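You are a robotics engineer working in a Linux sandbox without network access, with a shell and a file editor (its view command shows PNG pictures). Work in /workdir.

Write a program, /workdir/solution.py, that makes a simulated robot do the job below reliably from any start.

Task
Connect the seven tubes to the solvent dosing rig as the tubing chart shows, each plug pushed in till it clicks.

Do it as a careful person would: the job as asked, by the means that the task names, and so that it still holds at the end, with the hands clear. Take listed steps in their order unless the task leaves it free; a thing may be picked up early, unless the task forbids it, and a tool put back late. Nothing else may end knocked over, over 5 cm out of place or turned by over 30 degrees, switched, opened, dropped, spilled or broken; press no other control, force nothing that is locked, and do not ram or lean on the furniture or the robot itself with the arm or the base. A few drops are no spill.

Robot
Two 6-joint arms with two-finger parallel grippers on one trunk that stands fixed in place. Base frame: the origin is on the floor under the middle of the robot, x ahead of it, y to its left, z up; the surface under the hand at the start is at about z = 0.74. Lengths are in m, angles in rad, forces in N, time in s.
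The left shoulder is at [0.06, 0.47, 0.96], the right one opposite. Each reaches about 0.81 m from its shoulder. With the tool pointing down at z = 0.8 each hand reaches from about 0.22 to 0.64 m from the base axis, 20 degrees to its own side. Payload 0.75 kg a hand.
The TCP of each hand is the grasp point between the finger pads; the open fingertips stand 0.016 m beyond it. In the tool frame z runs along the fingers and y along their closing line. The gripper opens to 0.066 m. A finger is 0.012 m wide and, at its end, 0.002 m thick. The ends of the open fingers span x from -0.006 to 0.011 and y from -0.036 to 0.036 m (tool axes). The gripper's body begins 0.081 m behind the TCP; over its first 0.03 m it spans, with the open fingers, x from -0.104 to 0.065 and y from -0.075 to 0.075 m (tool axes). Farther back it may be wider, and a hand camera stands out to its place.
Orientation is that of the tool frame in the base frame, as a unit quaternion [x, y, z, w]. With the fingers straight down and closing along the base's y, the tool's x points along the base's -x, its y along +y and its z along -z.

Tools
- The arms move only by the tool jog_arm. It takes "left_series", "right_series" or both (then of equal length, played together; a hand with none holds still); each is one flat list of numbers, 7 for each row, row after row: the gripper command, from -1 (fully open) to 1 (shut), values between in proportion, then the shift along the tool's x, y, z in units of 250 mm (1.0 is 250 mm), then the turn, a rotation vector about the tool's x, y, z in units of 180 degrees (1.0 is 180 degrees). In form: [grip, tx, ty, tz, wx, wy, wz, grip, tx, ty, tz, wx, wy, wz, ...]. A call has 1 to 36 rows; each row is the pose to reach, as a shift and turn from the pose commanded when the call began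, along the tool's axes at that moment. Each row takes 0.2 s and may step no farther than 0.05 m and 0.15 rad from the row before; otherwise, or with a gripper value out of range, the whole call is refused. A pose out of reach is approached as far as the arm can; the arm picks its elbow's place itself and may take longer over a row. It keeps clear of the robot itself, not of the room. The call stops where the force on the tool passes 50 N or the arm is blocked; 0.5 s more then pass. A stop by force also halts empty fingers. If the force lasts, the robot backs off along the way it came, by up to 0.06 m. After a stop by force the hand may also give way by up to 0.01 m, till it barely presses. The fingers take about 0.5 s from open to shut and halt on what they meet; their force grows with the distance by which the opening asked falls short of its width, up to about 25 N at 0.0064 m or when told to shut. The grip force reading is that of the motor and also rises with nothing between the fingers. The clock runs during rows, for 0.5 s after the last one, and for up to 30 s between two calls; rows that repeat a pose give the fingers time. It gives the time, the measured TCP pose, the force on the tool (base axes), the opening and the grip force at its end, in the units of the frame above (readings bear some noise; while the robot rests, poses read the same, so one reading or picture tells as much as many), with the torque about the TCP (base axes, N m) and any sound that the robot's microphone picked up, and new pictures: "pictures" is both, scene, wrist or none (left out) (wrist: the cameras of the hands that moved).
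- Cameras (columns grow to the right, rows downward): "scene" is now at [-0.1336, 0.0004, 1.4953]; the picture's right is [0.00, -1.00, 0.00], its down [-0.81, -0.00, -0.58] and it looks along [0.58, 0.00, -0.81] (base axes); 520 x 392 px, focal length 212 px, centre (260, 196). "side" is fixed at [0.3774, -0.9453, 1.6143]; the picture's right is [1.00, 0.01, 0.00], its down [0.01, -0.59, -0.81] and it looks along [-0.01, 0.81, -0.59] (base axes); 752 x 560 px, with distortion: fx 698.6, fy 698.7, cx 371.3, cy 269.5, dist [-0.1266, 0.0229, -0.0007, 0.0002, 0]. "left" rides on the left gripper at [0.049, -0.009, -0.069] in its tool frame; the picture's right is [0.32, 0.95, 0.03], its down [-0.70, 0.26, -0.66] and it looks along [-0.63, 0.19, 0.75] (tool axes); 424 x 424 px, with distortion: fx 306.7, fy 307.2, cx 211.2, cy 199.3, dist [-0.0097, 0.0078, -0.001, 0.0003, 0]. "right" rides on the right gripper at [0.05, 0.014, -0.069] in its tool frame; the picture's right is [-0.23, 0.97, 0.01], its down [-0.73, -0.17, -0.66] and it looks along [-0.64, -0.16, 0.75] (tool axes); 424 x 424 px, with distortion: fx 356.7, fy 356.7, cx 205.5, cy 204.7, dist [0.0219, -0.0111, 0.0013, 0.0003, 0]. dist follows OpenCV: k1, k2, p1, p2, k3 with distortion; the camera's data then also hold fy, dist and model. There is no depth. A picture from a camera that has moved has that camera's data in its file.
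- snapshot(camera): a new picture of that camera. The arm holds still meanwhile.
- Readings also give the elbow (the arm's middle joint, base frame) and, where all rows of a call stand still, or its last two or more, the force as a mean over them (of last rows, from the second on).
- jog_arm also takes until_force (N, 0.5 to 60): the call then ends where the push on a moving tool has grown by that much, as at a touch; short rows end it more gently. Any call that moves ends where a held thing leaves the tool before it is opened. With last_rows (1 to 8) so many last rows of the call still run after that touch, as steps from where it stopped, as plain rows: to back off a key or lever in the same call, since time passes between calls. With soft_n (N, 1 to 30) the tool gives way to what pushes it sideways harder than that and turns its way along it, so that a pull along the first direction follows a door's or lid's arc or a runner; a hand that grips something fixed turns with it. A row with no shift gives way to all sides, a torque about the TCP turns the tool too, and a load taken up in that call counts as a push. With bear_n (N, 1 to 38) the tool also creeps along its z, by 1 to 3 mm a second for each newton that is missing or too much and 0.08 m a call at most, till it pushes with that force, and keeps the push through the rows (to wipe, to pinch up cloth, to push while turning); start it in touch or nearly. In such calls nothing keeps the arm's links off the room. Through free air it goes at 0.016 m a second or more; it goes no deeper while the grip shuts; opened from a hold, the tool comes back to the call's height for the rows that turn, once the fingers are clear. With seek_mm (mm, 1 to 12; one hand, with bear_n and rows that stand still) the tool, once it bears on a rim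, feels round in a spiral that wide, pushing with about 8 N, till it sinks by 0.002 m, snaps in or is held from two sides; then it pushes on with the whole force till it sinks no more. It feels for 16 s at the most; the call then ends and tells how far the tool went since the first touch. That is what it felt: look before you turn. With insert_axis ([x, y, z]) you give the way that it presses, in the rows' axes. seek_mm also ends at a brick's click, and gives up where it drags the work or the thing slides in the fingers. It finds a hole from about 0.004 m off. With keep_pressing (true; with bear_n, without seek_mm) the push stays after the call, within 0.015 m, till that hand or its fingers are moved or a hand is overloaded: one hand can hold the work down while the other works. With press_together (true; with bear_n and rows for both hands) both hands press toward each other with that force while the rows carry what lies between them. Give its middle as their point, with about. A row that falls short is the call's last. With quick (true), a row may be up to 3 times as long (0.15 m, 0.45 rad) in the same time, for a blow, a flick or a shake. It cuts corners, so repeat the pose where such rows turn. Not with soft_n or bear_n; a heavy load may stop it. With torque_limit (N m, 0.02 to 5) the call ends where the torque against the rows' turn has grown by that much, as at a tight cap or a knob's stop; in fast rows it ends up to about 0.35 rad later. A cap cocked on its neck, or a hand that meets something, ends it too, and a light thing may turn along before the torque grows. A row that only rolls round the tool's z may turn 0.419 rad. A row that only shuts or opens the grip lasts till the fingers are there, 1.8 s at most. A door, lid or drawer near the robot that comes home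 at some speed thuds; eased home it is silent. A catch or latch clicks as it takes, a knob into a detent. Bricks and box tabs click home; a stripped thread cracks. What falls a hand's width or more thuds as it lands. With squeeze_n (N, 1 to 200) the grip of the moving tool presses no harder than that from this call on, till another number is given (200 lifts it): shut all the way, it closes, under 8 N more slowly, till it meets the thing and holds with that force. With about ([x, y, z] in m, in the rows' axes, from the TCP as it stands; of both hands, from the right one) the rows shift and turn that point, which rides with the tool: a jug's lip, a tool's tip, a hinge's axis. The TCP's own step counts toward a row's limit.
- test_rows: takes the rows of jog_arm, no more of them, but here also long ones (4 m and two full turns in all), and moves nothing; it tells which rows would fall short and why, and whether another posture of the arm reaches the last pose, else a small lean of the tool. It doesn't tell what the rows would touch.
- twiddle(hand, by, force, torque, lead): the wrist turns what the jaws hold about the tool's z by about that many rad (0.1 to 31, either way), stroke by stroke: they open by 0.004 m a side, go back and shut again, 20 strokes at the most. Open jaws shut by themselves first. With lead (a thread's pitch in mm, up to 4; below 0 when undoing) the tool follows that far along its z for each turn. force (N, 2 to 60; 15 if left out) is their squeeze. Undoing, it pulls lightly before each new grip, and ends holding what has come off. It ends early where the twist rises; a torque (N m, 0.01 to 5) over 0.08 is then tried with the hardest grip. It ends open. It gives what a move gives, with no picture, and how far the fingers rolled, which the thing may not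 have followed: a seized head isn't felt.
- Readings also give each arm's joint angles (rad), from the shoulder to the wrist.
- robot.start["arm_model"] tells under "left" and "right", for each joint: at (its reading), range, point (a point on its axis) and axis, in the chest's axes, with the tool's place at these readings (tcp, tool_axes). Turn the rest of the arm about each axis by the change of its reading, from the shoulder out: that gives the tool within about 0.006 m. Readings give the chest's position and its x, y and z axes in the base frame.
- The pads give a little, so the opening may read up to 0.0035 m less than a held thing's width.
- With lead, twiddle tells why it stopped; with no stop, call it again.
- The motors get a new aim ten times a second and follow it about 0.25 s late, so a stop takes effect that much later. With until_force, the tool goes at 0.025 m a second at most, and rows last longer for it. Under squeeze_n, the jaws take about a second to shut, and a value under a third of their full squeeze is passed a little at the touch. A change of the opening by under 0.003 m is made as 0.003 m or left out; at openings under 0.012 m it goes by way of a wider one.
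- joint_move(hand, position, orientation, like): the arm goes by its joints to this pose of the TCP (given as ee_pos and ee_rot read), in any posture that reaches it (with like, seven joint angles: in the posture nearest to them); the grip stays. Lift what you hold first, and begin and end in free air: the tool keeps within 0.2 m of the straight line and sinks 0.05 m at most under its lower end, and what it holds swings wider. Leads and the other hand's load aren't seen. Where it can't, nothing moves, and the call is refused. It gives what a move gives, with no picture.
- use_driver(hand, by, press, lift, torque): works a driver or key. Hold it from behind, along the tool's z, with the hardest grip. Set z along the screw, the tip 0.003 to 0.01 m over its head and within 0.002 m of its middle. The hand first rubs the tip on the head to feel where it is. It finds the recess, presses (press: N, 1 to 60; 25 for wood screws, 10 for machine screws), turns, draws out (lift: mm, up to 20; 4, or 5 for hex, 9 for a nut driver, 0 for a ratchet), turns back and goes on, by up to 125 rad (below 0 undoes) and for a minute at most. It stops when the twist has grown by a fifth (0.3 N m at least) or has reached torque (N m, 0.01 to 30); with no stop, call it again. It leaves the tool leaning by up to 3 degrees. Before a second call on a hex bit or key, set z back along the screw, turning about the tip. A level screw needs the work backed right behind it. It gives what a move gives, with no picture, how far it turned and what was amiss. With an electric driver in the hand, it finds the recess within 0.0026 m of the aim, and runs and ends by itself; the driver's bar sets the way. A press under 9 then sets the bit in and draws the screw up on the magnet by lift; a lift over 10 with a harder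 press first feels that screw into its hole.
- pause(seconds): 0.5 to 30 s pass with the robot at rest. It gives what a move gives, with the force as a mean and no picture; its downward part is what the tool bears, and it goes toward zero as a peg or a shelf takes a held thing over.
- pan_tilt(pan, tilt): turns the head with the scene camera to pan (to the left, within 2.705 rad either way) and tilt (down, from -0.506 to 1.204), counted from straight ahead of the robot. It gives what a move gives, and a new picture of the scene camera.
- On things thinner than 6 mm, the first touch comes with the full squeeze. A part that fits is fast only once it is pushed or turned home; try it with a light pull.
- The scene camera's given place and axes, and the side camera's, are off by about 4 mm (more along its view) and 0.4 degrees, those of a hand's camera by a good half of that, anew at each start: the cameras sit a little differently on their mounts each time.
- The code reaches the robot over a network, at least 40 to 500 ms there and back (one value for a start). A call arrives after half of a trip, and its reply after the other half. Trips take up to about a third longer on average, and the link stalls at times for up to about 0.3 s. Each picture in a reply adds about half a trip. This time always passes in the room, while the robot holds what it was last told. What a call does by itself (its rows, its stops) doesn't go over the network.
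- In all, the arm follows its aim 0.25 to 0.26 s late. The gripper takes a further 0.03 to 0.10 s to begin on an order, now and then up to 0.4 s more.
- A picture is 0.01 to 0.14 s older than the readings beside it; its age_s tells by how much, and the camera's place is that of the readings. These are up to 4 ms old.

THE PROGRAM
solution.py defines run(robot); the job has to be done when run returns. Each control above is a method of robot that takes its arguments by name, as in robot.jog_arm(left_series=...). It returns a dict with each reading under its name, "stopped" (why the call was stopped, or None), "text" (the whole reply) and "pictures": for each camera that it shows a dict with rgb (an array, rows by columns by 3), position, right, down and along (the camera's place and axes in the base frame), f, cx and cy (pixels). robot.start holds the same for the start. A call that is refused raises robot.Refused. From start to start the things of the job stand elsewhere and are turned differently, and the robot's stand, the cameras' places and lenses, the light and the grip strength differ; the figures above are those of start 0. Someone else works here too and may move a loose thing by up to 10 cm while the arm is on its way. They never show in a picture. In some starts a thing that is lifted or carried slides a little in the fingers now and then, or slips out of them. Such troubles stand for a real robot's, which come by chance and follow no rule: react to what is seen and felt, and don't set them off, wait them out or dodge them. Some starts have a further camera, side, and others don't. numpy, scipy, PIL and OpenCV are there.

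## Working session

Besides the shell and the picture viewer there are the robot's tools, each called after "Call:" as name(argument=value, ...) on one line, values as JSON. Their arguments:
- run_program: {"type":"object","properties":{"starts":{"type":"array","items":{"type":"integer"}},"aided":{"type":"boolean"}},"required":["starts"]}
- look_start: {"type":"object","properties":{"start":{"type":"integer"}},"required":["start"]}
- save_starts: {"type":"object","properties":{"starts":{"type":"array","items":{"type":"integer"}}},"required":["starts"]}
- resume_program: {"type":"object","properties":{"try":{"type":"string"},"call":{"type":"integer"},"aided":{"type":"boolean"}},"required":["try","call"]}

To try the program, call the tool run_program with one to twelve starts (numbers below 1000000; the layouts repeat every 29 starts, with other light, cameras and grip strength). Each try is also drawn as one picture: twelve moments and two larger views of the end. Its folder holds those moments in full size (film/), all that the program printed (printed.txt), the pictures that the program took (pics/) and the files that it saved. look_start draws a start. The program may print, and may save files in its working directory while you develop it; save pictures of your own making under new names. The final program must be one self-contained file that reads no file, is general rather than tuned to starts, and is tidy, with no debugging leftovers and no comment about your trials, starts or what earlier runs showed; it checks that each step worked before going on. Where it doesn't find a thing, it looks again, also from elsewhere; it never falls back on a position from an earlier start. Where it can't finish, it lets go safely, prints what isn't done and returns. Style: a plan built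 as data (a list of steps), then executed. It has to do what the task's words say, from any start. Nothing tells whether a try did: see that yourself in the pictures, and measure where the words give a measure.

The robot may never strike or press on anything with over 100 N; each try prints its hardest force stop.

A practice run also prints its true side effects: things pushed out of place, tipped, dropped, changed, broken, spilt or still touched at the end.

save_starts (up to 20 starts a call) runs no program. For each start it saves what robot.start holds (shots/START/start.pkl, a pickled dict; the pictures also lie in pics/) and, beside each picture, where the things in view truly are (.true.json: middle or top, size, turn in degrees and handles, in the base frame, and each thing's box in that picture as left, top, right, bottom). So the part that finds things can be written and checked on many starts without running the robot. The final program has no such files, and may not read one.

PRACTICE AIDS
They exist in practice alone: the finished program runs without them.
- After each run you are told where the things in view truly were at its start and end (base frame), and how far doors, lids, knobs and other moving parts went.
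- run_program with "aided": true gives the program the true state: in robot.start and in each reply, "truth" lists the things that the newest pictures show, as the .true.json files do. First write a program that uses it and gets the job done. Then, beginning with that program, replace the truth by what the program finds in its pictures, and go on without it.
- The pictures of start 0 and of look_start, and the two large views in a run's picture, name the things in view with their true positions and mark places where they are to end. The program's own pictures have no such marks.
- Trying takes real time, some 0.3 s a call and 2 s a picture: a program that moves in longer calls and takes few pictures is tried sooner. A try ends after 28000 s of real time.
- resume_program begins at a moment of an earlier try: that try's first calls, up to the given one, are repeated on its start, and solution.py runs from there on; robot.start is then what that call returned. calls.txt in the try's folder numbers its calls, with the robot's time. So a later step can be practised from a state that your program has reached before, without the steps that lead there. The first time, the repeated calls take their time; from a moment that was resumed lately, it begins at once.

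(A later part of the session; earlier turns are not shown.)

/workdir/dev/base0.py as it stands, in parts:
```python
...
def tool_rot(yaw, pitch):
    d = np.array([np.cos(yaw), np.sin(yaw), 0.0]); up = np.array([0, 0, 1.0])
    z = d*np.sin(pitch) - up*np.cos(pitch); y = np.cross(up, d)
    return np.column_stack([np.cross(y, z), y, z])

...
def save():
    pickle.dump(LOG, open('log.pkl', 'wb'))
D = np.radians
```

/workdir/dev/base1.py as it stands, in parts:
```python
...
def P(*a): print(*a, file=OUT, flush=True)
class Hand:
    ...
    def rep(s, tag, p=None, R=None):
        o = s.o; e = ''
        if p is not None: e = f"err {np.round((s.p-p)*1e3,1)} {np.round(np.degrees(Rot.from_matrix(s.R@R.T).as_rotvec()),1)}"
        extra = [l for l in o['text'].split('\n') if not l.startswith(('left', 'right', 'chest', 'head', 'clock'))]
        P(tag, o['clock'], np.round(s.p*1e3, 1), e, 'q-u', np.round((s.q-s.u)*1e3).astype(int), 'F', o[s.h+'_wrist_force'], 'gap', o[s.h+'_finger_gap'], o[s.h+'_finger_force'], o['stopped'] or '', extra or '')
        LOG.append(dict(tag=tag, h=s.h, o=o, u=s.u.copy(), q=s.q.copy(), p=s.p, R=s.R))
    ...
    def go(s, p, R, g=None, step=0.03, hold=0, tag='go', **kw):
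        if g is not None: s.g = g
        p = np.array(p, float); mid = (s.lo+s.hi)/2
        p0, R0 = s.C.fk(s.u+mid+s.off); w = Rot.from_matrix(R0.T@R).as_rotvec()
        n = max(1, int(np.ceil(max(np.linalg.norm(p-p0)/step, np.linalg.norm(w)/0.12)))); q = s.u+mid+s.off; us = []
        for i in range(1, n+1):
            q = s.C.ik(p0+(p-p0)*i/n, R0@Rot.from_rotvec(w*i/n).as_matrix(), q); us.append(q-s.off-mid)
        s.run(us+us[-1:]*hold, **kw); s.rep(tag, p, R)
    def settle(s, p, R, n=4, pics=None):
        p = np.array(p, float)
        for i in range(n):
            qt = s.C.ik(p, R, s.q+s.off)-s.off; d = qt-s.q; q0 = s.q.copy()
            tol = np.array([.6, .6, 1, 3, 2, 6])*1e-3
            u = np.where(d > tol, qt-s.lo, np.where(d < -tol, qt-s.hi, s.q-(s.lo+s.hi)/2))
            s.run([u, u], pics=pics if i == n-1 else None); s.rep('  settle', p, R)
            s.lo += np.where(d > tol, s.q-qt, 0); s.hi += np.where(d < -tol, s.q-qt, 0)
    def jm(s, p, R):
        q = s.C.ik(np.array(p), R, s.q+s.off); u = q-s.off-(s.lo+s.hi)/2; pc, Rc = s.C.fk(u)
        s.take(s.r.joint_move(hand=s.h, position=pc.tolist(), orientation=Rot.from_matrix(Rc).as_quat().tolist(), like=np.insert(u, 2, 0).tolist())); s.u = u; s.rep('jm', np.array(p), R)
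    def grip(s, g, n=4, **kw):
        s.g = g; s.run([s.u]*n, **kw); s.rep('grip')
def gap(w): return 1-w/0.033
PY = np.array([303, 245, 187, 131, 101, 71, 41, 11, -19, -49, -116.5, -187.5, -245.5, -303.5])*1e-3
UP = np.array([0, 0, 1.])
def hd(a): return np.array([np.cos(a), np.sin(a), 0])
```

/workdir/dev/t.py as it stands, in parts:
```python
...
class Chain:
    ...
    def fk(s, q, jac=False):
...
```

View /workdir/v/a.png

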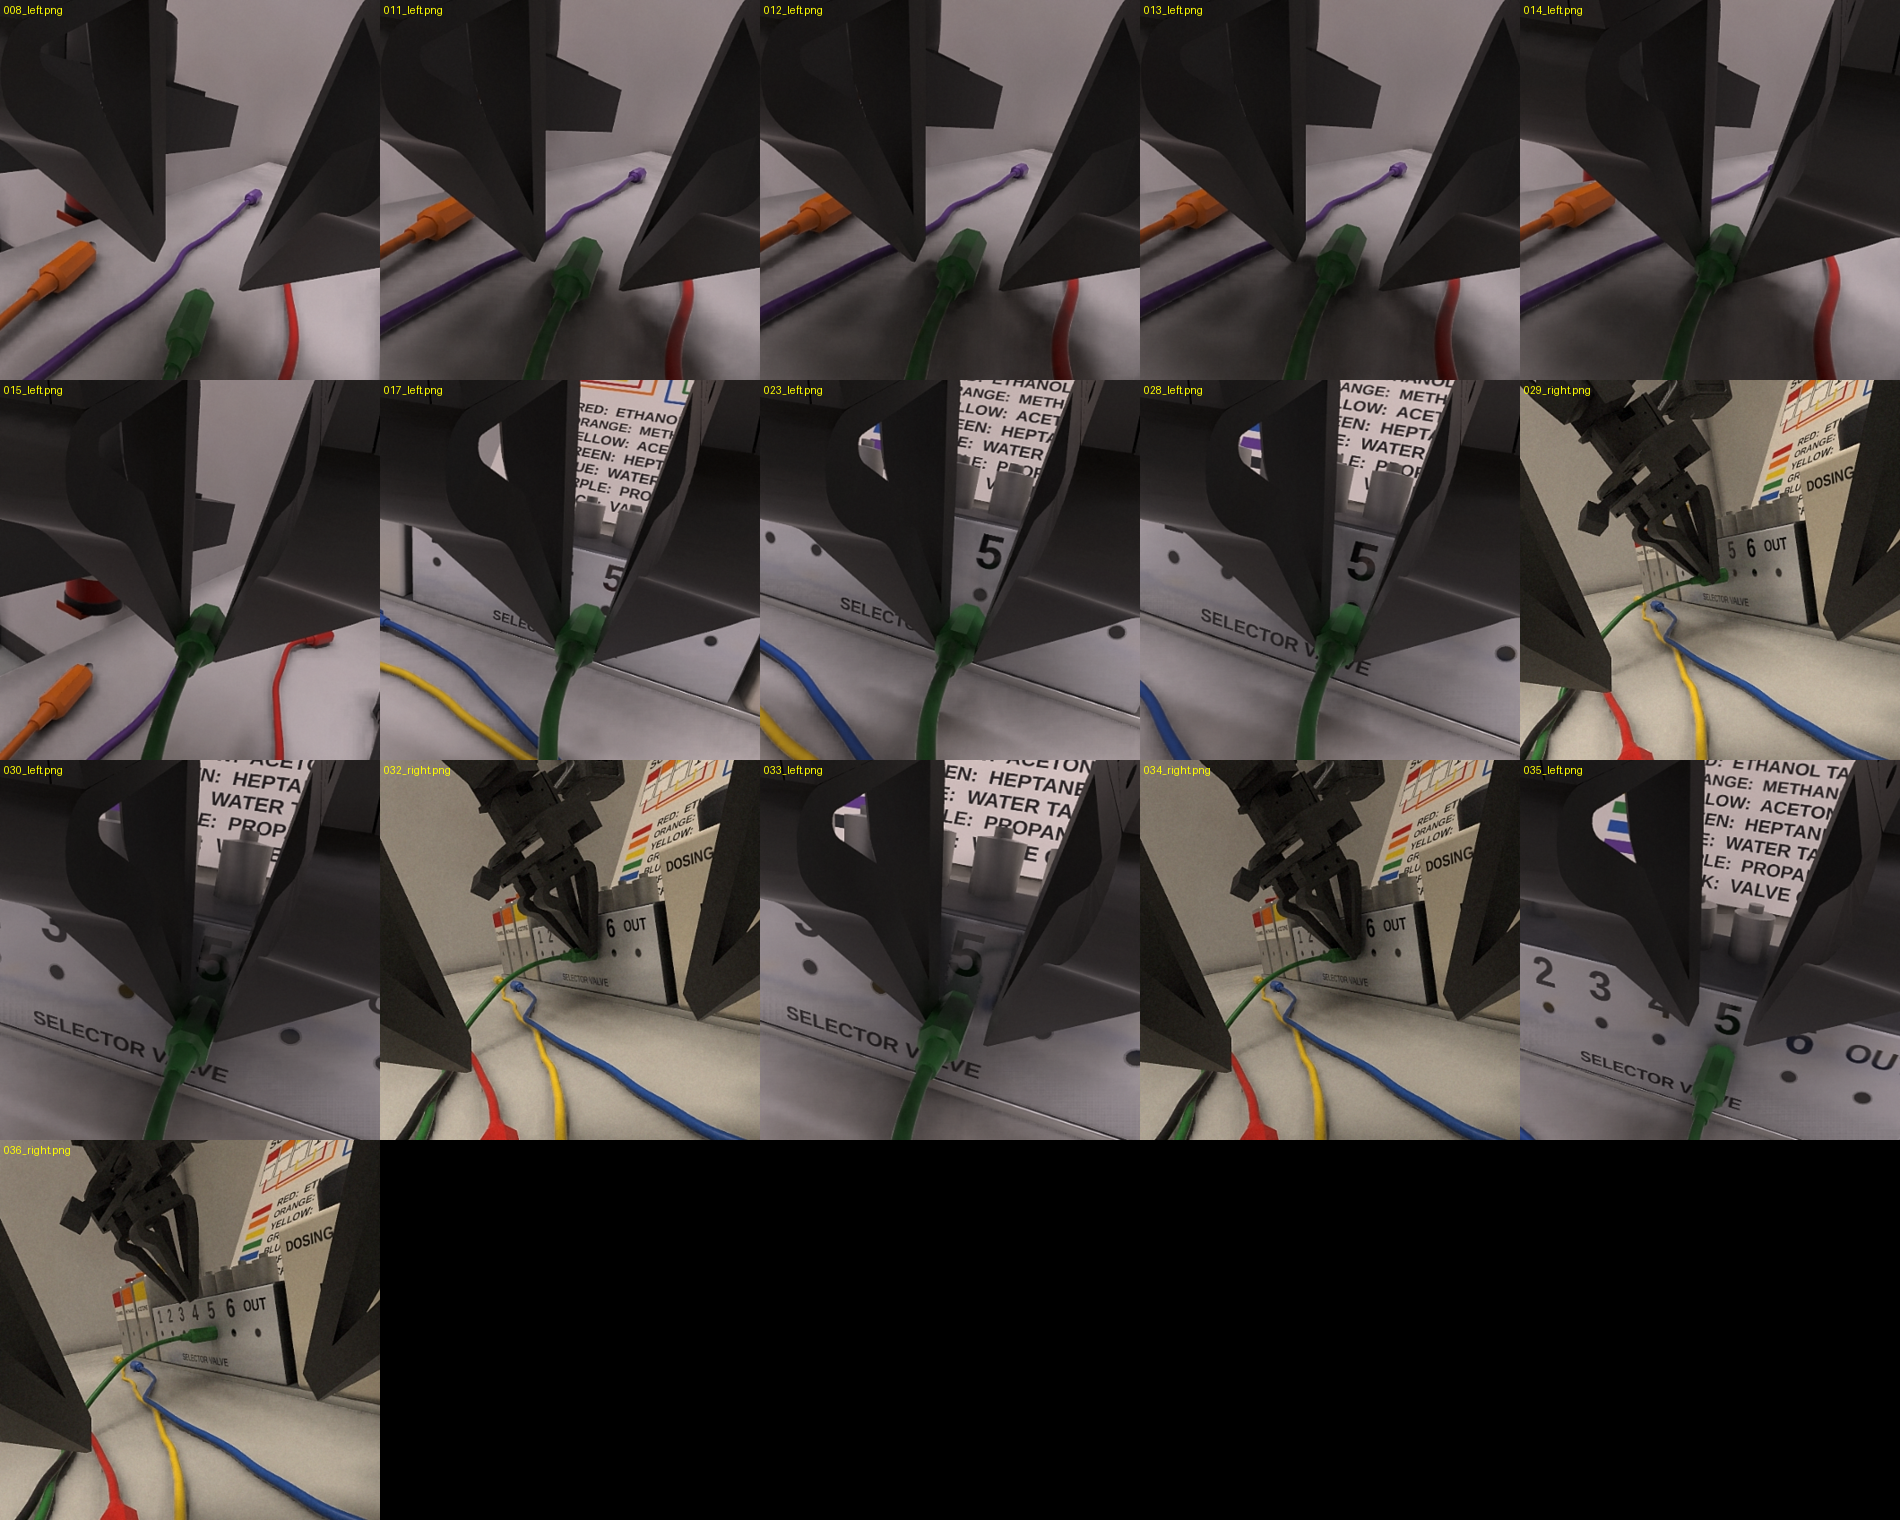

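```bash
cd /workdir; python3 -c "
import pickle
L=pickle.load(open('runs/005_start0/log.pkl','rb'))
for e in L:
    if e['tag']=='seek': print(e['o']['text']); print([k for k in e['o']])
print([k for k in L[-1]['o']])
"; ls -la --time-style=full-iso solution.py runs/005_start0/film.png
```

```text
clock: 44.4
left_ee_pos: [0.5051, 0.1364, 0.7977]
left_ee_rot: [-0.026, 0.98, -0.015, 0.197]
left_wrist_force: [-3.8, 2.6, 5.4]
left_mean force: [-12.14, 1.12, -1.07]
left_wrist_torque: [0.04, -0.03, 0.1]
left_finger_gap: 0.0115
left_finger_force: 25.1
left_joint angles: [0.731, 0.723, 0.0, 1.426, -0.379, 0.716, 1.037]
left_elbow: [0.2411, 0.308, 1.1458]
right_ee_pos: [0.4013, -0.0467, 0.7976]
right_ee_rot: [-0.507, 0.771, 0.227, 0.309]
right_wrist_force: [1.1, -0.1, -0.7]
right_mean force: [2.18, 2.41, -2.22]
right_wrist_torque: [0.03, -0.04, 0.0]
right_finger_gap: 0.066
right_finger_force: 0.1
right_joint angles: [0.784, 0.616, 0.0, 1.84, 1.735, 0.305, -2.007]
right_elbow: [0.217, -0.313, 1.1709]
left joints allow a turn about the tool's z of: [4.014, -1.92]
the left tool went since the first touch: [0.0181, 0.0063, -0.0038]
chest position: [-0.0001, -0.0001, 0.96]
chest axes: [[1.0, 0.0, 0.0003], [0.0, 1.0, 0.0], [-0.0003, 0.0, 1.0]]
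head pan, tilt: [0.003, 0.951]
heard: snap
stopped in row 5 (left hand): it sank and bears again, or is held from two sides; the commanded pose is now the measured one
['stopped', 'text', 'clock', 'left_ee_pos', 'left_ee_rot', 'left_wrist_force', 'left_mean force', 'left_wrist_torque', 'left_finger_gap', 'left_finger_force', 'left_joint angles', 'left_elbow', 'right_ee_pos', 'right_ee_rot', 'right_wrist_force', 'right_mean force', 'right_wrist_torque', 'right_finger_gap', 'right_finger_force', 'right_joint angles', 'right_elbow', "left joints allow a turn about the tool's z of", 'the left tool went since the first touch', 'chest position', 'chest axes', 'head pan, tilt', 'heard', 'stopped in row 5 (left hand)', 'truth', 'pictures']
['stopped', 'text', 'taken', 'truth', 'pictures']
-rw-r--r-- 1 agent agent 903784 1970-01-01 00:00:00.000000000 +0000 runs/005_start0/film.png
-rw-r--r-- 1 agent agent   8028 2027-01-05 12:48:34.789161955 +0000 solution.py
```

```bash
cd /workdir; cat dev/base0.py dev/kin1.py dev/base1.py - > solution.py <<'EOF'
def run(robot):
    t0 = time.time()
    L = Hand(robot, 'left', [1.22, 0.3, -0.33, -3.37, 0.11, -2.29]); R = Hand(robot, 'right', [-0.02, 0.19, 0.2, -1.22, 0.41, -2.11])
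    ry = -0.0159; port = lambda i: np.array([0.5139, 0.1182, 0.7846])+1.0383*PY[i]*hd(ry+np.pi/2)
    def tr(): P('      truth', [(t['centre'], t['yaw'], t['tilt']) for t in L.o['truth'] if t['name'] == 'green tube plug'][:1], round(time.time()-t0))
    try:
        th = D(30)
        R.jm([0.35, -0.3, 0.95], tool_rot(0, 0))
        c = np.array([0.301, 0.257, 0.746]); yaw = D(103); Rg = tool_rot(yaw, th); pg = c-0.0068*hd(yaw)+0.0117*UP
        L.jm(pg+0.08*UP, Rg)
        L.go(pg+0.03*UP, Rg, g=gap(0.03)); L.settle(pg+0.015*UP, Rg, 1); L.settle(pg-0.001*UP, Rg, 1)
        L.grip(1)
        L.go(pg+0.06*UP, Rg)
        Ri = tool_rot(ry, th); d = hd(ry); touch = port(7)-(0.0215+0.0068)*d+0.0122*UP
        L.go(touch-0.05*d+0.02*UP, Ri)
        lag = (L.lo+L.hi)/2
        for k, (dy, dz) in enumerate([(0, 0), (1.5, 0), (-1.5, 0), (0, 1.5), (0, -1.5), (2.5, 0), (0, 2.5), (0, -2.5), (-3.5, 0)]):
            P('== offset', dy, dz)
            t = touch+np.array([0, dy, dz])*1e-3
            ik = lambda a: L.C.ik(t+a*d, Ri, L.q+L.off)-L.off
            sg = np.sign(ik(0)-ik(-0.01))
            for i in range(2):
                u = ik(-0.004)-lag; back = u-sg*np.maximum(abs(ik(-0.02)-ik(-0.004)), np.array([12, 32, 30, 14, 14, 18])*1e-3)
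                L.run([back, back, (back+u)/2, u], pics='wrist' if i else None); L.rep(' pre', t-0.004*d, Ri); lag = L.q-L.u
            tr()
            for a in ((0.002, 0.005, 0.008, 0.011, 0.014, 0.017, 0.02, 0.023, 0.026) if k == 0 else (0.008, 0.014, 0.02)):
                u = ik(a)-lag
                L.run([(L.u+u)/2, u, u, u]); L.rep(f' push {a}', t, Ri)
                if 'snap' in L.o['text']: break
            L.run([L.u], pics='wrist'); tr()
            L.run([ik(a)-lag for a in (0.005, -0.005, -0.015, -0.025)]); L.rep(' pull', t, Ri)
    finally:
        save()
EOF
```

```text
(no output)
```

Call:
run_program(starts=[0], aided=true)

```text
start 0: the program ran to its end; ended at 104 s after 77 calls; force stops 0; side effects: dosing green tube a is still touched; picture: runs/006_start0/film.png
truly, at the start (base frame, m): red tube middle [0.35, 0.201, 0.744]; red tube plug middle [0.343, 0.425, 0.746], turned -30.0 degrees; red tube plug middle [0.371, -0.027, 0.746], turned -8.0 degrees; orange tube middle [0.237, 0.025, 0.742]; orange tube plug middle [0.24, 0.25, 0.746], turned 17.0 degrees; orange tube plug middle [0.226, -0.195, 0.746], turned 34.0 degrees; yellow tube middle [0.441, 0.159, 0.742]; yellow tube plug middle [0.489, 0.385, 0.746], turned -4.0 degrees; yellow tube plug middle [0.376, -0.061, 0.746], turned -26.0 degrees; green tube middle [0.338, 0.034, 0.747]; green tube plug middle [0.301, 0.257, 0.746], turned 13.0 degrees; green tube plug middle [0.356, -0.195, 0.746], turned -176.0 degrees; blue tube middle [0.447, 0.064, 0.743]; blue tube plug middle [0.486, 0.288, 0.746], turned -4.0 degrees; blue tube plug middle [0.441, -0.164, 0.746], turned -5.0 degrees; purple tube middle [0.274, 0.22, 0.742]
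truly, at the end (base frame, m): red tube middle [0.358, 0.201, 0.744]; red tube plug middle [0.375, -0.028, 0.746], turned -8.0 degrees; orange tube middle [0.237, 0.025, 0.742]; orange tube plug middle [0.24, 0.25, 0.746], turned 17.0 degrees; orange tube plug middle [0.226, -0.195, 0.746], turned 34.0 degrees; yellow tube middle [0.441, 0.159, 0.742]; yellow tube plug middle [0.489, 0.385, 0.746], turned -4.0 degrees; yellow tube plug middle [0.376, -0.061, 0.746], turned -26.0 degrees; green tube middle [0.353, -0.011, 0.752]; green tube plug middle [0.467, 0.129, 0.781], turned -89.0 degrees; green tube plug middle [0.35, -0.229, 0.746], turned -173.0 degrees; blue tube middle [0.447, 0.064, 0.743]; blue tube plug middle [0.486, 0.288, 0.746], turned -4.0 degrees; blue tube plug middle [0.441, -0.164, 0.746], turned -5.0 degrees; purple tube middle [0.274, 0.22, 0.742]; purple tube plug middle [0.268, 0.451, 0.746], turned 2.0 degrees
```

```bash
cd /workdir; R=runs/006_start0; tail -n +8 $R/out.txt | sed -E 's/\[[ 0-9.]+\] err/err/; s/  +/ /g; s/gap 0.011[0-9] 2[45].[0-9]//' | cut -c1-200
```

```text
go 14.2 err [-5.1 -0.1 1.1] [0.4 0.2 0.1] q-u [ 8 9 16 0 8 7] F [-2.6, 2.8, 0.5]  
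== offset 0 0
 pre 15.6 err [-4.6 -0.3 0.1] [-0.3 0.1 -0. ] q-u [ 4 7 26 -6 -12 14] F [-2.6, 3.4, 0.4]  
 pre 17.0 err [ 0. -0.1 1.5] [ 0.2 -0. 0.1] q-u [ 5 6 22 -4 -3 12] F [-3.0, 2.7, 1.2]  
 truth [([0.493, 0.129, 0.786], -89.0, 90)] 29
 push 0.002 18.4 err [-0.7 -0.2 -0.3] [0.2 0.4 0.3] q-u [10 4 23 2 7 12] F [-8.8, 5.6, 3.3]  
 push 0.005 19.8 err [ 0.6 -0.2 -1.7] [0.5 0.6 0.2] q-u [12 6 25 3 10 13] F [-9.8, 6.5, 3.6]  
 push 0.008 21.1 err [ 0.9 -0.1 -2.3] [0.7 0.9 0.3] q-u [16 4 28 7 16 12] F [-11.7, 8.0, 5.0]  
 push 0.011 22.5 err [ 1.7 -0.4 -3.5] [0.8 1.3 0.2] q-u [18 4 30 15 18 6] F [-15.4, 9.1, 6.1]  
 push 0.014 23.9 err [ 1.9 -0.8 -4.2] [1. 1.5 0.2] q-u [23 2 36 14 21 10] F [-18.7, 12.6, 7.9]  
 push 0.017 25.3 err [ 3.2 -0.8 -6.2] [1.3 1.8 0.1] q-u [25 5 36 16 25 8] F [-20.0, 12.4, 8.0]  
 push 0.02 26.6 err [ 3.7 -0.7 -7.3] [1.3 1.9 0.2] q-u [27 3 45 15 22 14] F [-19.5, 10.7, 8.5]  
 push 0.023 28.0 err [ 5.6 -0.8 -8.8] [1.5 2.2 0.2] q-u [29 6 43 18 27 12] F [-21.8, 13.3, 8.7]  
 push 0.026 29.4 err [ 10.1 -0.6 -10.2] [1.4 2.2 0.2] q-u [26 10 40 18 23 11] F [-18.8, 11.0, 4.1]  
 truth [([0.498, 0.129, 0.779], -83.0, 105)] 52
 pull 31.6 err [-21.3 3.6 -8.5] [ 0.7 0.7 -0.1] q-u [ -6 28 9 6 -4 -10] F [2.5, -1.9, -2.6]  
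== offset 1.5 0
 pre 33.0 err [ 0.1 1. -0. ] [ 0.1 0.2 -0.2] q-u [ 2 4 24 3 -4 0] F [-2.7, 2.4, 1.0]  
 pre 34.4 err [-0. 0. -0.2] [-0.2 -0.1 0.2] q-u [ 3 4 26 -2 -8 11] F [-2.3, 2.9, 0.4]  
 truth [([0.483, 0.131, 0.789], -88.0, 97)] 64
 push 0.008 35.8 err [ 5.8 -1.2 -2.5] [ 0.3 0.2 -0.2] q-u [ 8 8 27 -5 -5 13] F [-4.5, 2.7, 1.2]  
 push 0.014 37.1 err [ 5.9 -4. -4.7] [ 0.6 0.7 -0.4] q-u [19 9 30 3 2 13] F [-9.4, 4.2, 1.5]  
 push 0.02 38.5 err [ 6. -7.3 -7.1] [ 0.9 1.2 -0.7] q-u [30 10 34 8 7 13] F [-14.2, 5.8, 2.2]  
 truth [([0.493, 0.124, 0.782], -89.0, 96)] 74
 pull 40.8 err [-19.8 2. -8.3] [ 0.9 0.4 -0.1] q-u [-6 32 3 1 -3 -7] F [3.3, -2.4, -3.1]  
== offset -1.5 0
 pre 42.1 err [-0.5 -0.3 -0.4] [ 0. 0.1 -0.3] q-u [ 3 3 28 0 -11 4] F [-3.1, 1.9, 0.5]  
 pre 43.5 err [ 0. -0.4 0.1] [0.2 0.1 0.1] q-u [ 4 6 23 2 -4 3] F [-3.9, 2.2, 0.5]  
 truth [([0.483, 0.127, 0.79], -87.0, 97)] 85
 push 0.008 44.9 err [ 5.7 -1.1 -0.8] [0.5 0.4 0.1] q-u [ 9 9 16 11 11 -3] F [-5.6, 3.0, 0.9]  
 push 0.014 46.3 err [ 6. -5. -3.1] [ 0.5 0.9 -0.3] q-u [20 10 22 16 10 -2] F [-10.5, 2.8, 1.4]  
 push 0.02 47.7 err [ 5.9 -7.6 -6. ] [ 0.5 1.1 -0.8] q-u [31 8 36 12 3 9] F [-14.7, 4.9, 2.3]  
 truth [([0.493, 0.12, 0.784], -88.0, 96)] 94
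 pull 49.8 err [-19.9 2.4 -8.7] [0.5 0.5 0.1] q-u [ -7 33 2 9 -4 -13] F [3.0, -2.8, -1.7]  
== offset 0 1.5
 pre 51.2 err [-0.2 0.1 0.5] [-0.2 0. -0. ] q-u [ 3 3 26 3 -7 3] F [-4.0, 1.9, 0.7]  
 pre 52.6 err [ 0.5 -0.4 -0.1] [ 0.1 -0.2 0.1] q-u [ 5 5 24 -4 -6 11] F [-3.4, 3.6, 1.5]  
 truth [([0.484, 0.129, 0.791], -87.0, 97)] 105
 push 0.008 54.0 err [ 5.9 -1.2 -0.8] [ 0.1 0.2 -0.1] q-u [ 9 6 25 -2 -3 11] F [-3.8, 2.9, 0.7]  
 push 0.014 55.4 err [ 5.9 -3.4 -4. ] [ 0.4 0.9 -0.1] q-u [19 7 29 8 3 11] F [-9.1, 5.2, 1.9]  
 push 0.02 56.7 err [ 6. -6.5 -5.7] [ 0.6 1.3 -0.5] q-u [30 7 34 12 9 13] F [-12.8, 5.7, 2.5]  
 truth [([0.493, 0.123, 0.785], -88.0, 96)] 115
 pull 58.9 err [-20.9 3.6 -9.6] [0.7 0.6 0.1] q-u [-6 32 9 1 -7 -3] F [4.0, -3.3, -1.7]  
== offset 0 -1.5
 pre 60.3 err [-0.2 0.9 0.1] [0. 0.1 0. ] q-u [ 4 3 27 -3 -6 10] F [-2.7, 2.5, 1.1]  
 pre 61.6 err [-0.2 -1.4 -0.4] [ 0. 0. -0.1] q-u [ 5 6 22 0 -5 7] F [-2.1, 2.8, 1.1]  
 truth [([0.483, 0.128, 0.788], -87.0, 97)] 125
 push 0.008 63.0 err [ 6.1 -1.5 -1.3] [ 0.2 0.4 -0. ] q-u [ 9 10 17 10 3 0] F [-6.5, 2.3, 1.5]  
 push 0.014 64.4 err [ 6. -4.1 -4.5] [ 0.4 0.9 -0.5] q-u [19 10 26 14 2 0] F [-9.9, 4.6, 1.3]  
 push 0.02 65.8 err [ 6. -6.7 -7.1] [ 0.6 1.3 -0.6] q-u [31 11 33 15 6 8] F [-13.8, 6.3, 2.5]  
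 truth [([0.493, 0.123, 0.781], -88.0, 96)] 135
 pull 68.0 err [-19.9 3.2 -8.5] [0.6 0.5 0. ] q-u [ -7 32 4 7 -6 -12] F [3.0, -3.6, -2.3]  
== offset 2.5 0
 pre 69.3 err [-0.3 -0. -0.1] [-0.2 -0.1 0.1] q-u [ 6 5 26 -5 -9 17] F [-3.8, 3.3, 0.6]  
 pre 70.7 err [ 0.1 -1.3 -0.1] [ 0.2 -0. -0.3] q-u [ 8 8 21 -4 -5 10] F [-3.0, 2.5, 1.6]  
 truth [([0.484, 0.131, 0.789], -87.0, 97)] 147
 push 0.008 72.1 err [ 6. 0.2 -1.4] [0.3 0.3 0.1] q-u [11 9 21 -1 2 10] F [-4.5, 3.6, 0.9]  
 push 0.014 73.5 err [ 6.1 -1.8 -4. ] [ 0.5 0.9 -0. ] q-u [20 9 29 5 6 11] F [-9.9, 4.1, 0.8]  
 push 0.02 74.9 err [ 9.6 -2.5 -6.3] [ 0.9 1.1 -0.2] q-u [25 12 31 5 9 12] F [-9.1, 5.0, -0.7]  
 truth [([0.497, 0.13, 0.783], -89.0, 92)] 156
 pull 77.1 err [-20.1 3.2 -8.2] [0.9 0.6 0.2] q-u [ -2 35 -2 5 4 -10] F [3.2, -2.7, -2.2]  
== offset 0 2.5
 pre 78.4 err [1. 1.8 0.2] [-0.1 0.2 0.4] q-u [ 4 7 20 3 -3 7] F [-3.7, 1.9, 0.7]  
 pre 79.9 err [ 0. -0.5 0.6] [ 0.3 -0.1 -0.2] q-u [ 6 8 16 2 3 3] F [-2.3, 2.1, 0.9]  
 truth [([0.483, 0.129, 0.793], -89.0, 94)] 168
 push 0.008 81.3 err [ 6. -0.7 -1.2] [ 0.3 0.1 -0.2] q-u [10 9 18 -1 6 4] F [-5.0, 2.8, 2.1]  
 push 0.014 82.7 err [ 5.9 -3.5 -4. ] [ 0.3 0.7 -0.6] q-u [19 8 27 9 3 2] F [-9.3, 3.9, 1.8]  
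 push 0.02 84.0 err [ 5.9 -7.5 -6.8] [ 0.4 1.3 -0.9] q-u [30 11 30 18 7 1] F [-14.8, 5.7, 2.5]  
 truth [([0.493, 0.122, 0.785], -90.0, 92)] 176
 pull 86.2 err [-21.5 2.9 -8.9] [ 0.4 0.6 -0. ] q-u [ -5 31 4 10 -3 -12] F [1.9, -3.5, -1.8]  
== offset 0 -2.5
 pre 87.6 err [ 0.3 -0.1 1.3] [-0.3 0.1 -0. ] q-u [ 3 4 17 11 0 -5] F [-2.0, 3.8, 0.9]  
 pre 89.0 err [-0.7 -0.2 -0.8] [-0. -0.4 -0.1] q-u [ 6 4 24 -7 -7 14] F [-2.2, 2.2, 0.6]  
 truth [([0.483, 0.129, 0.786], -89.0, 94)] 187
 push 0.008 90.4 err [ 6.1 -0.6 -1. ] [ 0.5 0.4 -0. ] q-u [10 7 19 0 5 7] F [-4.5, 3.0, -0.3]  
 push 0.014 91.7 err [ 9.4 -0.2 -3. ] [0.7 0.7 0.2] q-u [13 8 24 2 10 11] F [-8.3, 6.1, 3.7]  
 push 0.02 93.1 err [11.4 -0.2 -3.7] [1.2 1.2 0.3] q-u [20 6 28 5 22 13] F [-13.4, 9.1, 5.6]  
 truth [([0.498, 0.129, 0.783], -88.0, 92)] 196
 pull 95.3 err [-21.2 3.2 -8.9] [0.9 0.6 0.1] q-u [-3 31 5 -1 0 -2] F [2.8, -3.2, -1.9]  
== offset -3.5 0
 pre 96.7 err [-0.3 -0.5 -0.9] [0. 0.3 0.2] q-u [ 7 8 18 1 -2 10] F [-3.4, 3.5, 2.0]  
 pre 98.0 err [-0.5 0.6 -0.5] [-0.1 -0.1 -0.1] q-u [ 6 5 25 -4 -8 15] F [-3.1, 2.3, 1.2]  
 truth [([0.483, 0.127, 0.789], -89.0, 94)] 206
 push 0.008 99.5 err [ 5.9 -1.1 -1. ] [ 0.5 0.3 -0.1] q-u [11 9 20 2 4 8] F [-6.9, 3.0, 1.6]  
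 push 0.014 100.8 err [ 6.1 -3.1 -3.2] [ 0.7 0.9 -0.3] q-u [20 8 27 8 8 7] F [-10.5, 4.4, 2.0]  
 push 0.02 102.2 err [ 6.2 -6.3 -5.8] [ 1. 1.3 -0.6] q-u [32 9 32 11 12 11] F [-14.5, 5.8, 3.0]  
 truth [([0.493, 0.12, 0.784], -90.0, 92)] 215
 pull 104.4 err [-19.7 3.2 -8.6] [1. 0.6 0.1] q-u [ -5 35 -1 7 2 -10] F [3.5, -3.9, -2.0]  
```

```bash
cd /workdir; cat dev/base0.py dev/kin1.py - > dev/t.py <<'EOF'
np.set_printoptions(precision=2)
am=pickle.load(open('shots/0/start.pkl','rb'))['arm_model']; C=Chain(am['left'],[0,0,.96])
L=[e for e in pickle.load(open(f'runs/006_start0/log.pkl','rb')) if e['tag'].startswith((' push',' pre'))]
T=np.array([C.fk(e['q'],True)[2].T@np.r_[e['o']['left_wrist_force'],e['o']['left_wrist_torque']] for e in L]); E=np.array([e['q']-e['u'] for e in L])*1e3
for j in range(6):
    A=np.c_[np.ones(len(E)),T[:,j]]; c=np.linalg.lstsq(A,E[:,j],rcond=None)[0]; print(j,c,'K',round(1e3/c[1]),(E[:,j]-A@c).std().round(2),T[:,j].min().round(2),T[:,j].max().round(2))
F=np.array([e['o']['left_wrist_force'] for e in L]); DP=np.array([np.r_[(C.fk(e['q'])[0]-C.fk(e['u'])[0])*1e3,np.degrees(Rot.from_matrix(C.fk(e['q'])[1]@C.fk(e['u'])[1].T).as_rotvec())] for e in L])
A=np.c_[np.ones(len(F)),F]; c=np.linalg.lstsq(A,DP,rcond=None)[0]; print(c.T,(DP-A@c).std(0))
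for e,t in list(zip(L,T))[:16]: print(e['tag'],t,np.round((e['q']-e['u'])*1e3),e['o']['left_wrist_torque'],e['o'].get('left_mean force'), np.round((np.array(e['o']['left_joint angles'])[C.j]-e['q'])*1e3,1))
print(C.fk(L[0]['q'],True)[2])
EOF
python3 dev/t.py
```

```text
0 [8.04 9.09] K 110 4.68 -0.94 2.89
1 [5.93 2.83] K 353 1.8 -0.86 2.07
2 [17.51  3.46] K 289 3.61 0.86 6.39
3 [-3.3 15.8] K 63 4.0 0.0 1.34
4 [-9.35  9.98] K 100 4.25 0.43 3.84
5 [ 6.87 27.83] K 36 4.78 -0.01 0.26
[[-4.55  1.32  0.01  1.03]
 [ 3.13  0.82  0.77  0.7 ]
 [-7.99  0.69 -0.16  0.94]
 [ 0.48 -0.05  0.06 -0.02]
 [ 0.63 -0.12  0.04 -0.09]
 [-0.14  0.09  0.13  0.08]] [1.13 1.19 0.89 0.16 0.13 0.17]
 pre [-0.58  0.44  1.39  0.1   0.75  0.03] [  4.   7.  26.  -6. -12.  14.] [-0.02, -0.05, 0.02] None [-0.7 -0.5 -1.7  2.   1.5 -3. ]
 pre [-0.16 -0.    1.08  0.16  0.63  0.03] [ 5.  6. 22. -4. -3. 12.] [-0.03, 0.0, 0.02] None [ 0.9  0.3  0.8 -1.1 -0.5  2. ]
 push 0.002 [ 0.42 -0.16  2.62  0.49  1.49  0.11] [10.  4. 23.  2.  7. 12.] [-0.01, -0.09, 0.12] [-8.0, 5.53, 4.3] [ 0.8  1.1 -1.6  0.1  0.7  0.5]
 push 0.005 [ 0.41 -0.08  3.02  0.52  1.7   0.08] [12.  6. 25.  3. 10. 13.] [-0.02, -0.08, 0.08] [-9.54, 6.65, 4.03] [-0.2 -0.7 -0.5  0.9  0.9 -1.3]
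 push 0.008 [ 0.34 -0.38  3.51  0.61  2.13  0.12] [16.  4. 28.  7. 16. 12.] [0.01, -0.05, 0.14] [-11.99, 7.54, 5.33] [ 0.6  1.1  1.7 -2.2 -2.1  3.2]
 push 0.011 [ 1.05 -0.34  4.45  0.92  2.62  0.16] [18.  4. 30. 15. 18.  6.] [0.02, 0.0, 0.19] [-15.24, 9.41, 6.74] [-0.9  0.3 -1.   0.8  0.2 -1.7]
 push 0.014 [ 0.66 -0.5   5.63  1.02  3.41  0.17] [23.  2. 36. 14. 21. 10.] [-0.02, 0.02, 0.18] [-17.92, 11.4, 8.3] [-1.2 -0.4 -0.3  0.8  0.1 -1.9]
 push 0.017 [ 1.14 -0.38  5.9   1.18  3.51  0.2 ] [25.  5. 36. 16. 25.  8.] [-0.02, 0.04, 0.21] [-19.78, 12.03, 8.7] [-0.2 -0.3  0.5 -0.1 -0.2 -0.1]
 push 0.02 [ 1.66 -0.86  5.23  1.24  3.18  0.23] [27.  3. 45. 15. 22. 14.] [-0.03, 0.09, 0.24] [-19.4, 11.27, 7.57] [-0.5  1.3 -1.3  0.1 -0.2 -0.6]
 push 0.023 [ 1.3  -0.37  6.39  1.3   3.84  0.22] [29.  6. 43. 18. 27. 12.] [-0.03, 0.06, 0.23] [-21.69, 13.34, 8.33] [ 0.4 -0.7  0.2  0.2  0.6 -0. ]
 push 0.026 [1.23 1.42 6.32 1.34 3.3  0.26] [26. 10. 40. 18. 23. 11.] [-0.1, 0.02, 0.24] [-18.26, 11.4, 4.88] [-1.5 -0.2 -1.4  1.5  0.9 -3. ]
 pre [-0.14  0.04  0.99  0.11  0.57  0.02] [ 2.  4. 24.  3. -4.  0.] [0.0, -0.04, 0.02] None [ 0.3 -0.5 -0.4  0.6  0.9 -0.5]
 pre [-0.45  0.36  1.19  0.14  0.61  0.02] [ 3.  4. 26. -2. -8. 11.] [-0.07, 0.02, -0.01] None [ 0.2  0.3 -1.   0.6  0.8 -0.5]
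 push 0.008 [0.33 0.15 1.42 0.25 0.7  0.01] [ 8.  8. 27. -5. -5. 13.] [-0.03, -0.05, 0.0] [-4.11, 2.62, 0.92] [-0.7 -1.   0.7  0.4 -0.1 -1. ]
 push 0.014 [1.32 0.78 2.98 0.71 1.29 0.04] [19.  9. 30.  3.  2. 13.] [-0.07, 0.01, 0.01] [-9.49, 4.32, 1.47] [-0.7  1.  -1.1  0.2 -0.2 -0.8]
 push 0.02 [2.28 1.16 4.35 1.07 1.88 0.06] [30. 10. 34.  8.  7. 13.] [-0.09, -0.03, 0.02] [-13.73, 5.19, 1.98] [-0.7  0.8 -1.3  0.5  0.2 -1.2]
[[-0.33 -0.12 -0.26 -0.1  -0.05  0.  ]
 [-0.42  0.12  0.26 -0.04  0.19  0.  ]
 [-0.   -0.53 -0.3  -0.05 -0.03  0.  ]
 [ 0.    0.71  0.71 -0.54  0.84 -0.47]
 [ 0.    0.7   0.7   0.55  0.32  0.01]
 [-1.    0.   -0.    0.63  0.44  0.88]]
```

```bash
cd /workdir; cat dev/base0.py dev/kin1.py dev/base1.py - > solution.py <<'EOF'
CFG = {0.2853: ([1.22, 0.3, -0.33, -3.37, 0.11, -2.29], [0.5139, 0.1182, 0.7846, -0.0159, 1.0383]),
       4: ([-0.03, 0.57, -0.84, -0.59, 1.45, 0.09], [0.5718, 0.1122, 0.7734, -0.0706, 1.0001]),
       17: ([-0.59, 0.64, -1.07, -0.55, 3.04, -0.53], [0.5676, 0.1521, 0.7856, 0.0442, 1.0445])}
K = np.array([90, 265, 227, 60, 100, 36.])
def run(robot):
    t0 = time.time(); P(time.ctime())
    G = lambda o: [t for t in o['truth'] if t['name'] == 'green tube plug' and t['centre'][1] > 0.1][0]
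    g = G(robot.start); c = np.array(g['centre']); yaw = D(g['yaw']+90)
    off, rig = CFG[{0.301: 0.2853, 0.389: 4, 0.353: 17}[c[0]]]
    L = Hand(robot, 'left', off); R = Hand(robot, 'right', np.zeros(6))
    ry = rig[3]; port = lambda i: np.array(rig[:3])+rig[4]*PY[i]*hd(ry+np.pi/2)
    def tip():
        g = G(L.o); a = D(g['yaw']+90); b = D(g['tilt']-90)
        return np.array(g['centre'])+0.0207*rig[4]*(hd(a)*np.cos(b)+UP*np.sin(b))
    def tr(): g = G(L.o); P('      truth', np.round((tip()-port(7))*1e3, 1), g['yaw'], g['tilt'], L.o.get('left_mean force'))
    try:
        th = D(30)
        R.jm([0.35, -0.3, 0.95], tool_rot(0, 0))
        Rg = tool_rot(yaw, th); pg = c-0.0068*hd(yaw)+0.0117*UP
        L.jm(pg+0.08*UP, Rg)
        L.go(pg+0.02*UP, Rg, g=gap(0.03)); L.settle(pg-0.003*UP, Rg, 1)
        L.grip(1)
        L.go(pg+0.06*UP, Rg)
        Ri = tool_rot(ry, th); d = hd(ry); touch = port(7)-(0.0215+0.0068)*d+0.0122*UP
        L.go(touch-0.03*d+0.01*UP, Ri, pics='wrist'); P('touch', touch); touch = L.p+port(7)-tip(); P('touch', touch)
        lag = (L.lo+L.hi)/2
        for k, (dy, dz) in enumerate([(0, 0), (1.5, 0)]):
            P('== offset', dy, dz)
            t = touch+np.array([0, dy, dz])*1e-3
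            ik = lambda a: L.C.ik(t+a*d, Ri, L.q+L.off)-L.off
            sg = np.sign(ik(0)-ik(-0.01))
            for i in range(2):
                u = ik(-0.003)-lag; back = u-sg*np.maximum(abs(ik(-0.02)-ik(-0.004)), np.array([12, 32, 30, 14, 14, 18])*1e-3)
                L.run([back, back, (back+u)/2, u], pics='wrist' if i else None); lag = L.q-L.u
            L.rep(' pre', t, Ri); tr()
            for f in (2, 5, 8, 11, 14, 17, 20, 23, 26):
                a = max(0.003, (L.p-t)@d)
                u = ik(a)-lag+L.C.fk(L.q, True)[2][:3].T@d*f/K
                L.run([(L.u+u)/2, u, u, u], pics='wrist'); L.rep(f' push {f}', t, Ri); tr()
                if 'snap' in L.o['text']: break
            u = ik((L.p-t)@d)-lag
            L.run([(L.u+u)/2, u, u], pics='wrist'); L.rep(' relax', t, Ri); tr()
            ex = L.C.fk(L.q, True)[2][:3].T@d/K
            L.run([ik(a)-lag-f*ex for a, f in ((0.0, 3), (-0.005, 8), (-0.015, 12), (-0.03, 6), (-0.03, 0))], pics='wrist'); L.rep(' pull', t, Ri); tr()
            touch = L.p+port(7)-tip()
    finally:
        P(time.ctime()); save()
EOF
```

```text
(no output)
```

Call:
run_program(starts=[0,4,17], aided=true)

```text
start 0: the program ran to its end; ended at 40 s after 26 calls; force stops 0; side effects: dosing green tube a is still touched; picture: runs/007_start0/film.png
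truly, at the start (base frame, m): red tube middle [0.35, 0.201, 0.744]; red tube plug middle [0.343, 0.425, 0.746], turned -30.0 degrees; red tube plug middle [0.371, -0.027, 0.746], turned -8.0 degrees; orange tube middle [0.237, 0.025, 0.742]; orange tube plug middle [0.24, 0.25, 0.746], turned 17.0 degrees; orange tube plug middle [0.226, -0.195, 0.746], turned 34.0 degrees; yellow tube middle [0.441, 0.159, 0.742]; yellow tube plug middle [0.489, 0.385, 0.746], turned -4.0 degrees; yellow tube plug middle [0.376, -0.061, 0.746], turned -26.0 degrees; green tube middle [0.338, 0.034, 0.747]; green tube plug middle [0.301, 0.257, 0.746], turned 13.0 degrees; green tube plug middle [0.356, -0.195, 0.746], turned -176.0 degrees; blue tube middle [0.447, 0.064, 0.743]; blue tube plug middle [0.486, 0.288, 0.746], turned -4.0 degrees; blue tube plug middle [0.441, -0.164, 0.746], turned -5.0 degrees; purple tube middle [0.274, 0.22, 0.742]
truly, at the end (base frame, m): red tube middle [0.359, 0.199, 0.744]; red tube plug middle [0.375, -0.029, 0.746], turned -10.0 degrees; orange tube middle [0.237, 0.025, 0.742]; orange tube plug middle [0.24, 0.25, 0.746], turned 17.0 degrees; orange tube plug middle [0.226, -0.195, 0.746], turned 34.0 degrees; yellow tube middle [0.441, 0.159, 0.742]; yellow tube plug middle [0.489, 0.385, 0.746], turned -4.0 degrees; yellow tube plug middle [0.376, -0.061, 0.746], turned -26.0 degrees; green tube middle [0.347, -0.011, 0.75]; green tube plug middle [0.465, 0.13, 0.774], turned -90.0 degrees; green tube plug middle [0.354, -0.227, 0.746], turned -168.0 degrees; blue tube middle [0.447, 0.064, 0.743]; blue tube plug middle [0.486, 0.288, 0.746], turned -4.0 degrees; blue tube plug middle [0.441, -0.164, 0.746], turned -5.0 degrees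; purple tube middle [0.274, 0.22, 0.742]; purple tube plug middle [0.268, 0.451, 0.746], turned 2.0 degrees

start 4: the program ran to its end; ended at 48 s after 30 calls; force stops 0; side effects: dosing green tube a is still touched; picture: runs/007_start4/film.png
truly, at the start (base frame, m): red tube middle [0.438, 0.21, 0.735]; red tube plug middle [0.49, 0.428, 0.737], turned 18.0 degrees; red tube plug middle [0.398, -0.015, 0.736], turned -1.0 degrees; orange tube middle [0.298, 0.119, 0.733]; orange tube plug middle [0.313, 0.349, 0.736], turned -4.0 degrees; orange tube plug middle [0.285, -0.11, 0.736], turned -9.0 degrees; yellow tube middle [0.473, 0.206, 0.733]; yellow tube plug middle [0.539, 0.406, 0.736], turned -61.0 degrees; yellow tube plug middle [0.449, -0.018, 0.736], turned -25.0 degrees; green tube middle [0.367, -0.016, 0.733]; green tube plug middle [0.389, 0.212, 0.736], turned -3.0 degrees; green tube plug middle [0.398, -0.237, 0.736], turned 27.0 degrees; blue tube middle [0.525, 0.047, 0.733]; blue tube plug middle [0.511, 0.275, 0.736], turned 13.0 degrees; blue tube plug middle [0.485, -0.177, 0.736], turned -20.0 degrees; purple tube middle [0.335, 0.125, 0.733]
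truly, at the end (base frame, m): red tube middle [0.44, 0.21, 0.735]; red tube plug middle [0.49, 0.429, 0.737], turned 18.0 degrees; red tube plug middle [0.399, -0.016, 0.736], turned -4.0 degrees; orange tube middle [0.298, 0.119, 0.733]; orange tube plug middle [0.313, 0.349, 0.736], turned -4.0 degrees; orange tube plug middle [0.285, -0.11, 0.736], turned -9.0 degrees; yellow tube middle [0.473, 0.206, 0.733]; yellow tube plug middle [0.539, 0.406, 0.736], turned -61.0 degrees; yellow tube plug middle [0.449, -0.018, 0.736], turned -24.0 degrees; green tube middle [0.394, -0.014, 0.737]; green tube plug middle [0.52, 0.125, 0.76], turned -78.0 degrees; green tube plug middle [0.396, -0.231, 0.736], turned 12.0 degrees; blue tube middle [0.525, 0.047, 0.733]; blue tube plug middle [0.511, 0.275, 0.736], turned 13.0 degrees; blue tube plug middle [0.485, -0.177, 0.736], turned -20.0 degrees; purple tube middle [0.335, 0.125, 0.733]

start 17: the program ran to its end; ended at 51 s after 33 calls; force stops 0; side effects: dosing green tube a is still touched; dosing purple tube is still touched; picture: runs/007_start17/film.png
truly, at the start (base frame, m): red tube middle [0.438, 0.257, 0.741]; red tube plug middle [0.469, 0.486, 0.745], turned -9.0 degrees; red tube plug middle [0.401, 0.029, 0.745], turned -5.0 degrees; orange tube middle [0.326, 0.023, 0.741]; orange tube plug middle [0.254, 0.232, 0.745], turned 21.0 degrees; orange tube plug middle [0.304, -0.195, 0.745], turned -33.0 degrees; yellow tube middle [0.42, 0.156, 0.742]; yellow tube plug middle [0.444, 0.386, 0.745], turned 169.0 degrees; yellow tube plug middle [0.404, -0.075, 0.745], turned -6.0 degrees; green tube middle [0.379, 0.09, 0.742]; green tube plug middle [0.353, 0.32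, 0.745], turned 6.0 degrees; green tube plug middle [0.399, -0.141, 0.745], turned 6.0 degrees; blue tube middle [0.476, 0.162, 0.741]; blue tube plug middle [0.493, 0.38, 0.745], turned -24.0 degrees; blue tube plug middle [0.49, -0.058, 0.745], turned -23.0 degrees; purple tube middle [0.368, 0.207, 0.741]
truly, at the end (base frame, m): red tube middle [0.44, 0.257, 0.741]; red tube plug middle [0.469, 0.486, 0.745], turned -4.0 degrees; red tube plug middle [0.401, 0.029, 0.745], turned -5.0 degrees; orange tube middle [0.32, 0.019, 0.741]; orange tube plug middle [0.254, 0.235, 0.745], turned 12.0 degrees; orange tube plug middle [0.304, -0.197, 0.745], turned -41.0 degrees; yellow tube middle [0.421, 0.156, 0.742]; yellow tube plug middle [0.444, 0.386, 0.745], turned 177.0 degrees; yellow tube plug middle [0.404, -0.075, 0.745], turned -6.0 degrees; green tube middle [0.384, 0.042, 0.751]; green tube plug middle [0.517, 0.166, 0.779], turned -95.0 degrees; green tube plug middle [0.405, -0.164, 0.745], turned 24.0 degrees; blue tube middle [0.477, 0.162, 0.741]; blue tube plug middle [0.493, 0.382, 0.745], turned -22.0 degrees; blue tube plug middle [0.49, -0.058, 0.745], turned -23.0 degrees; purple tube middle [0.428, 0.113, 0.752]
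```

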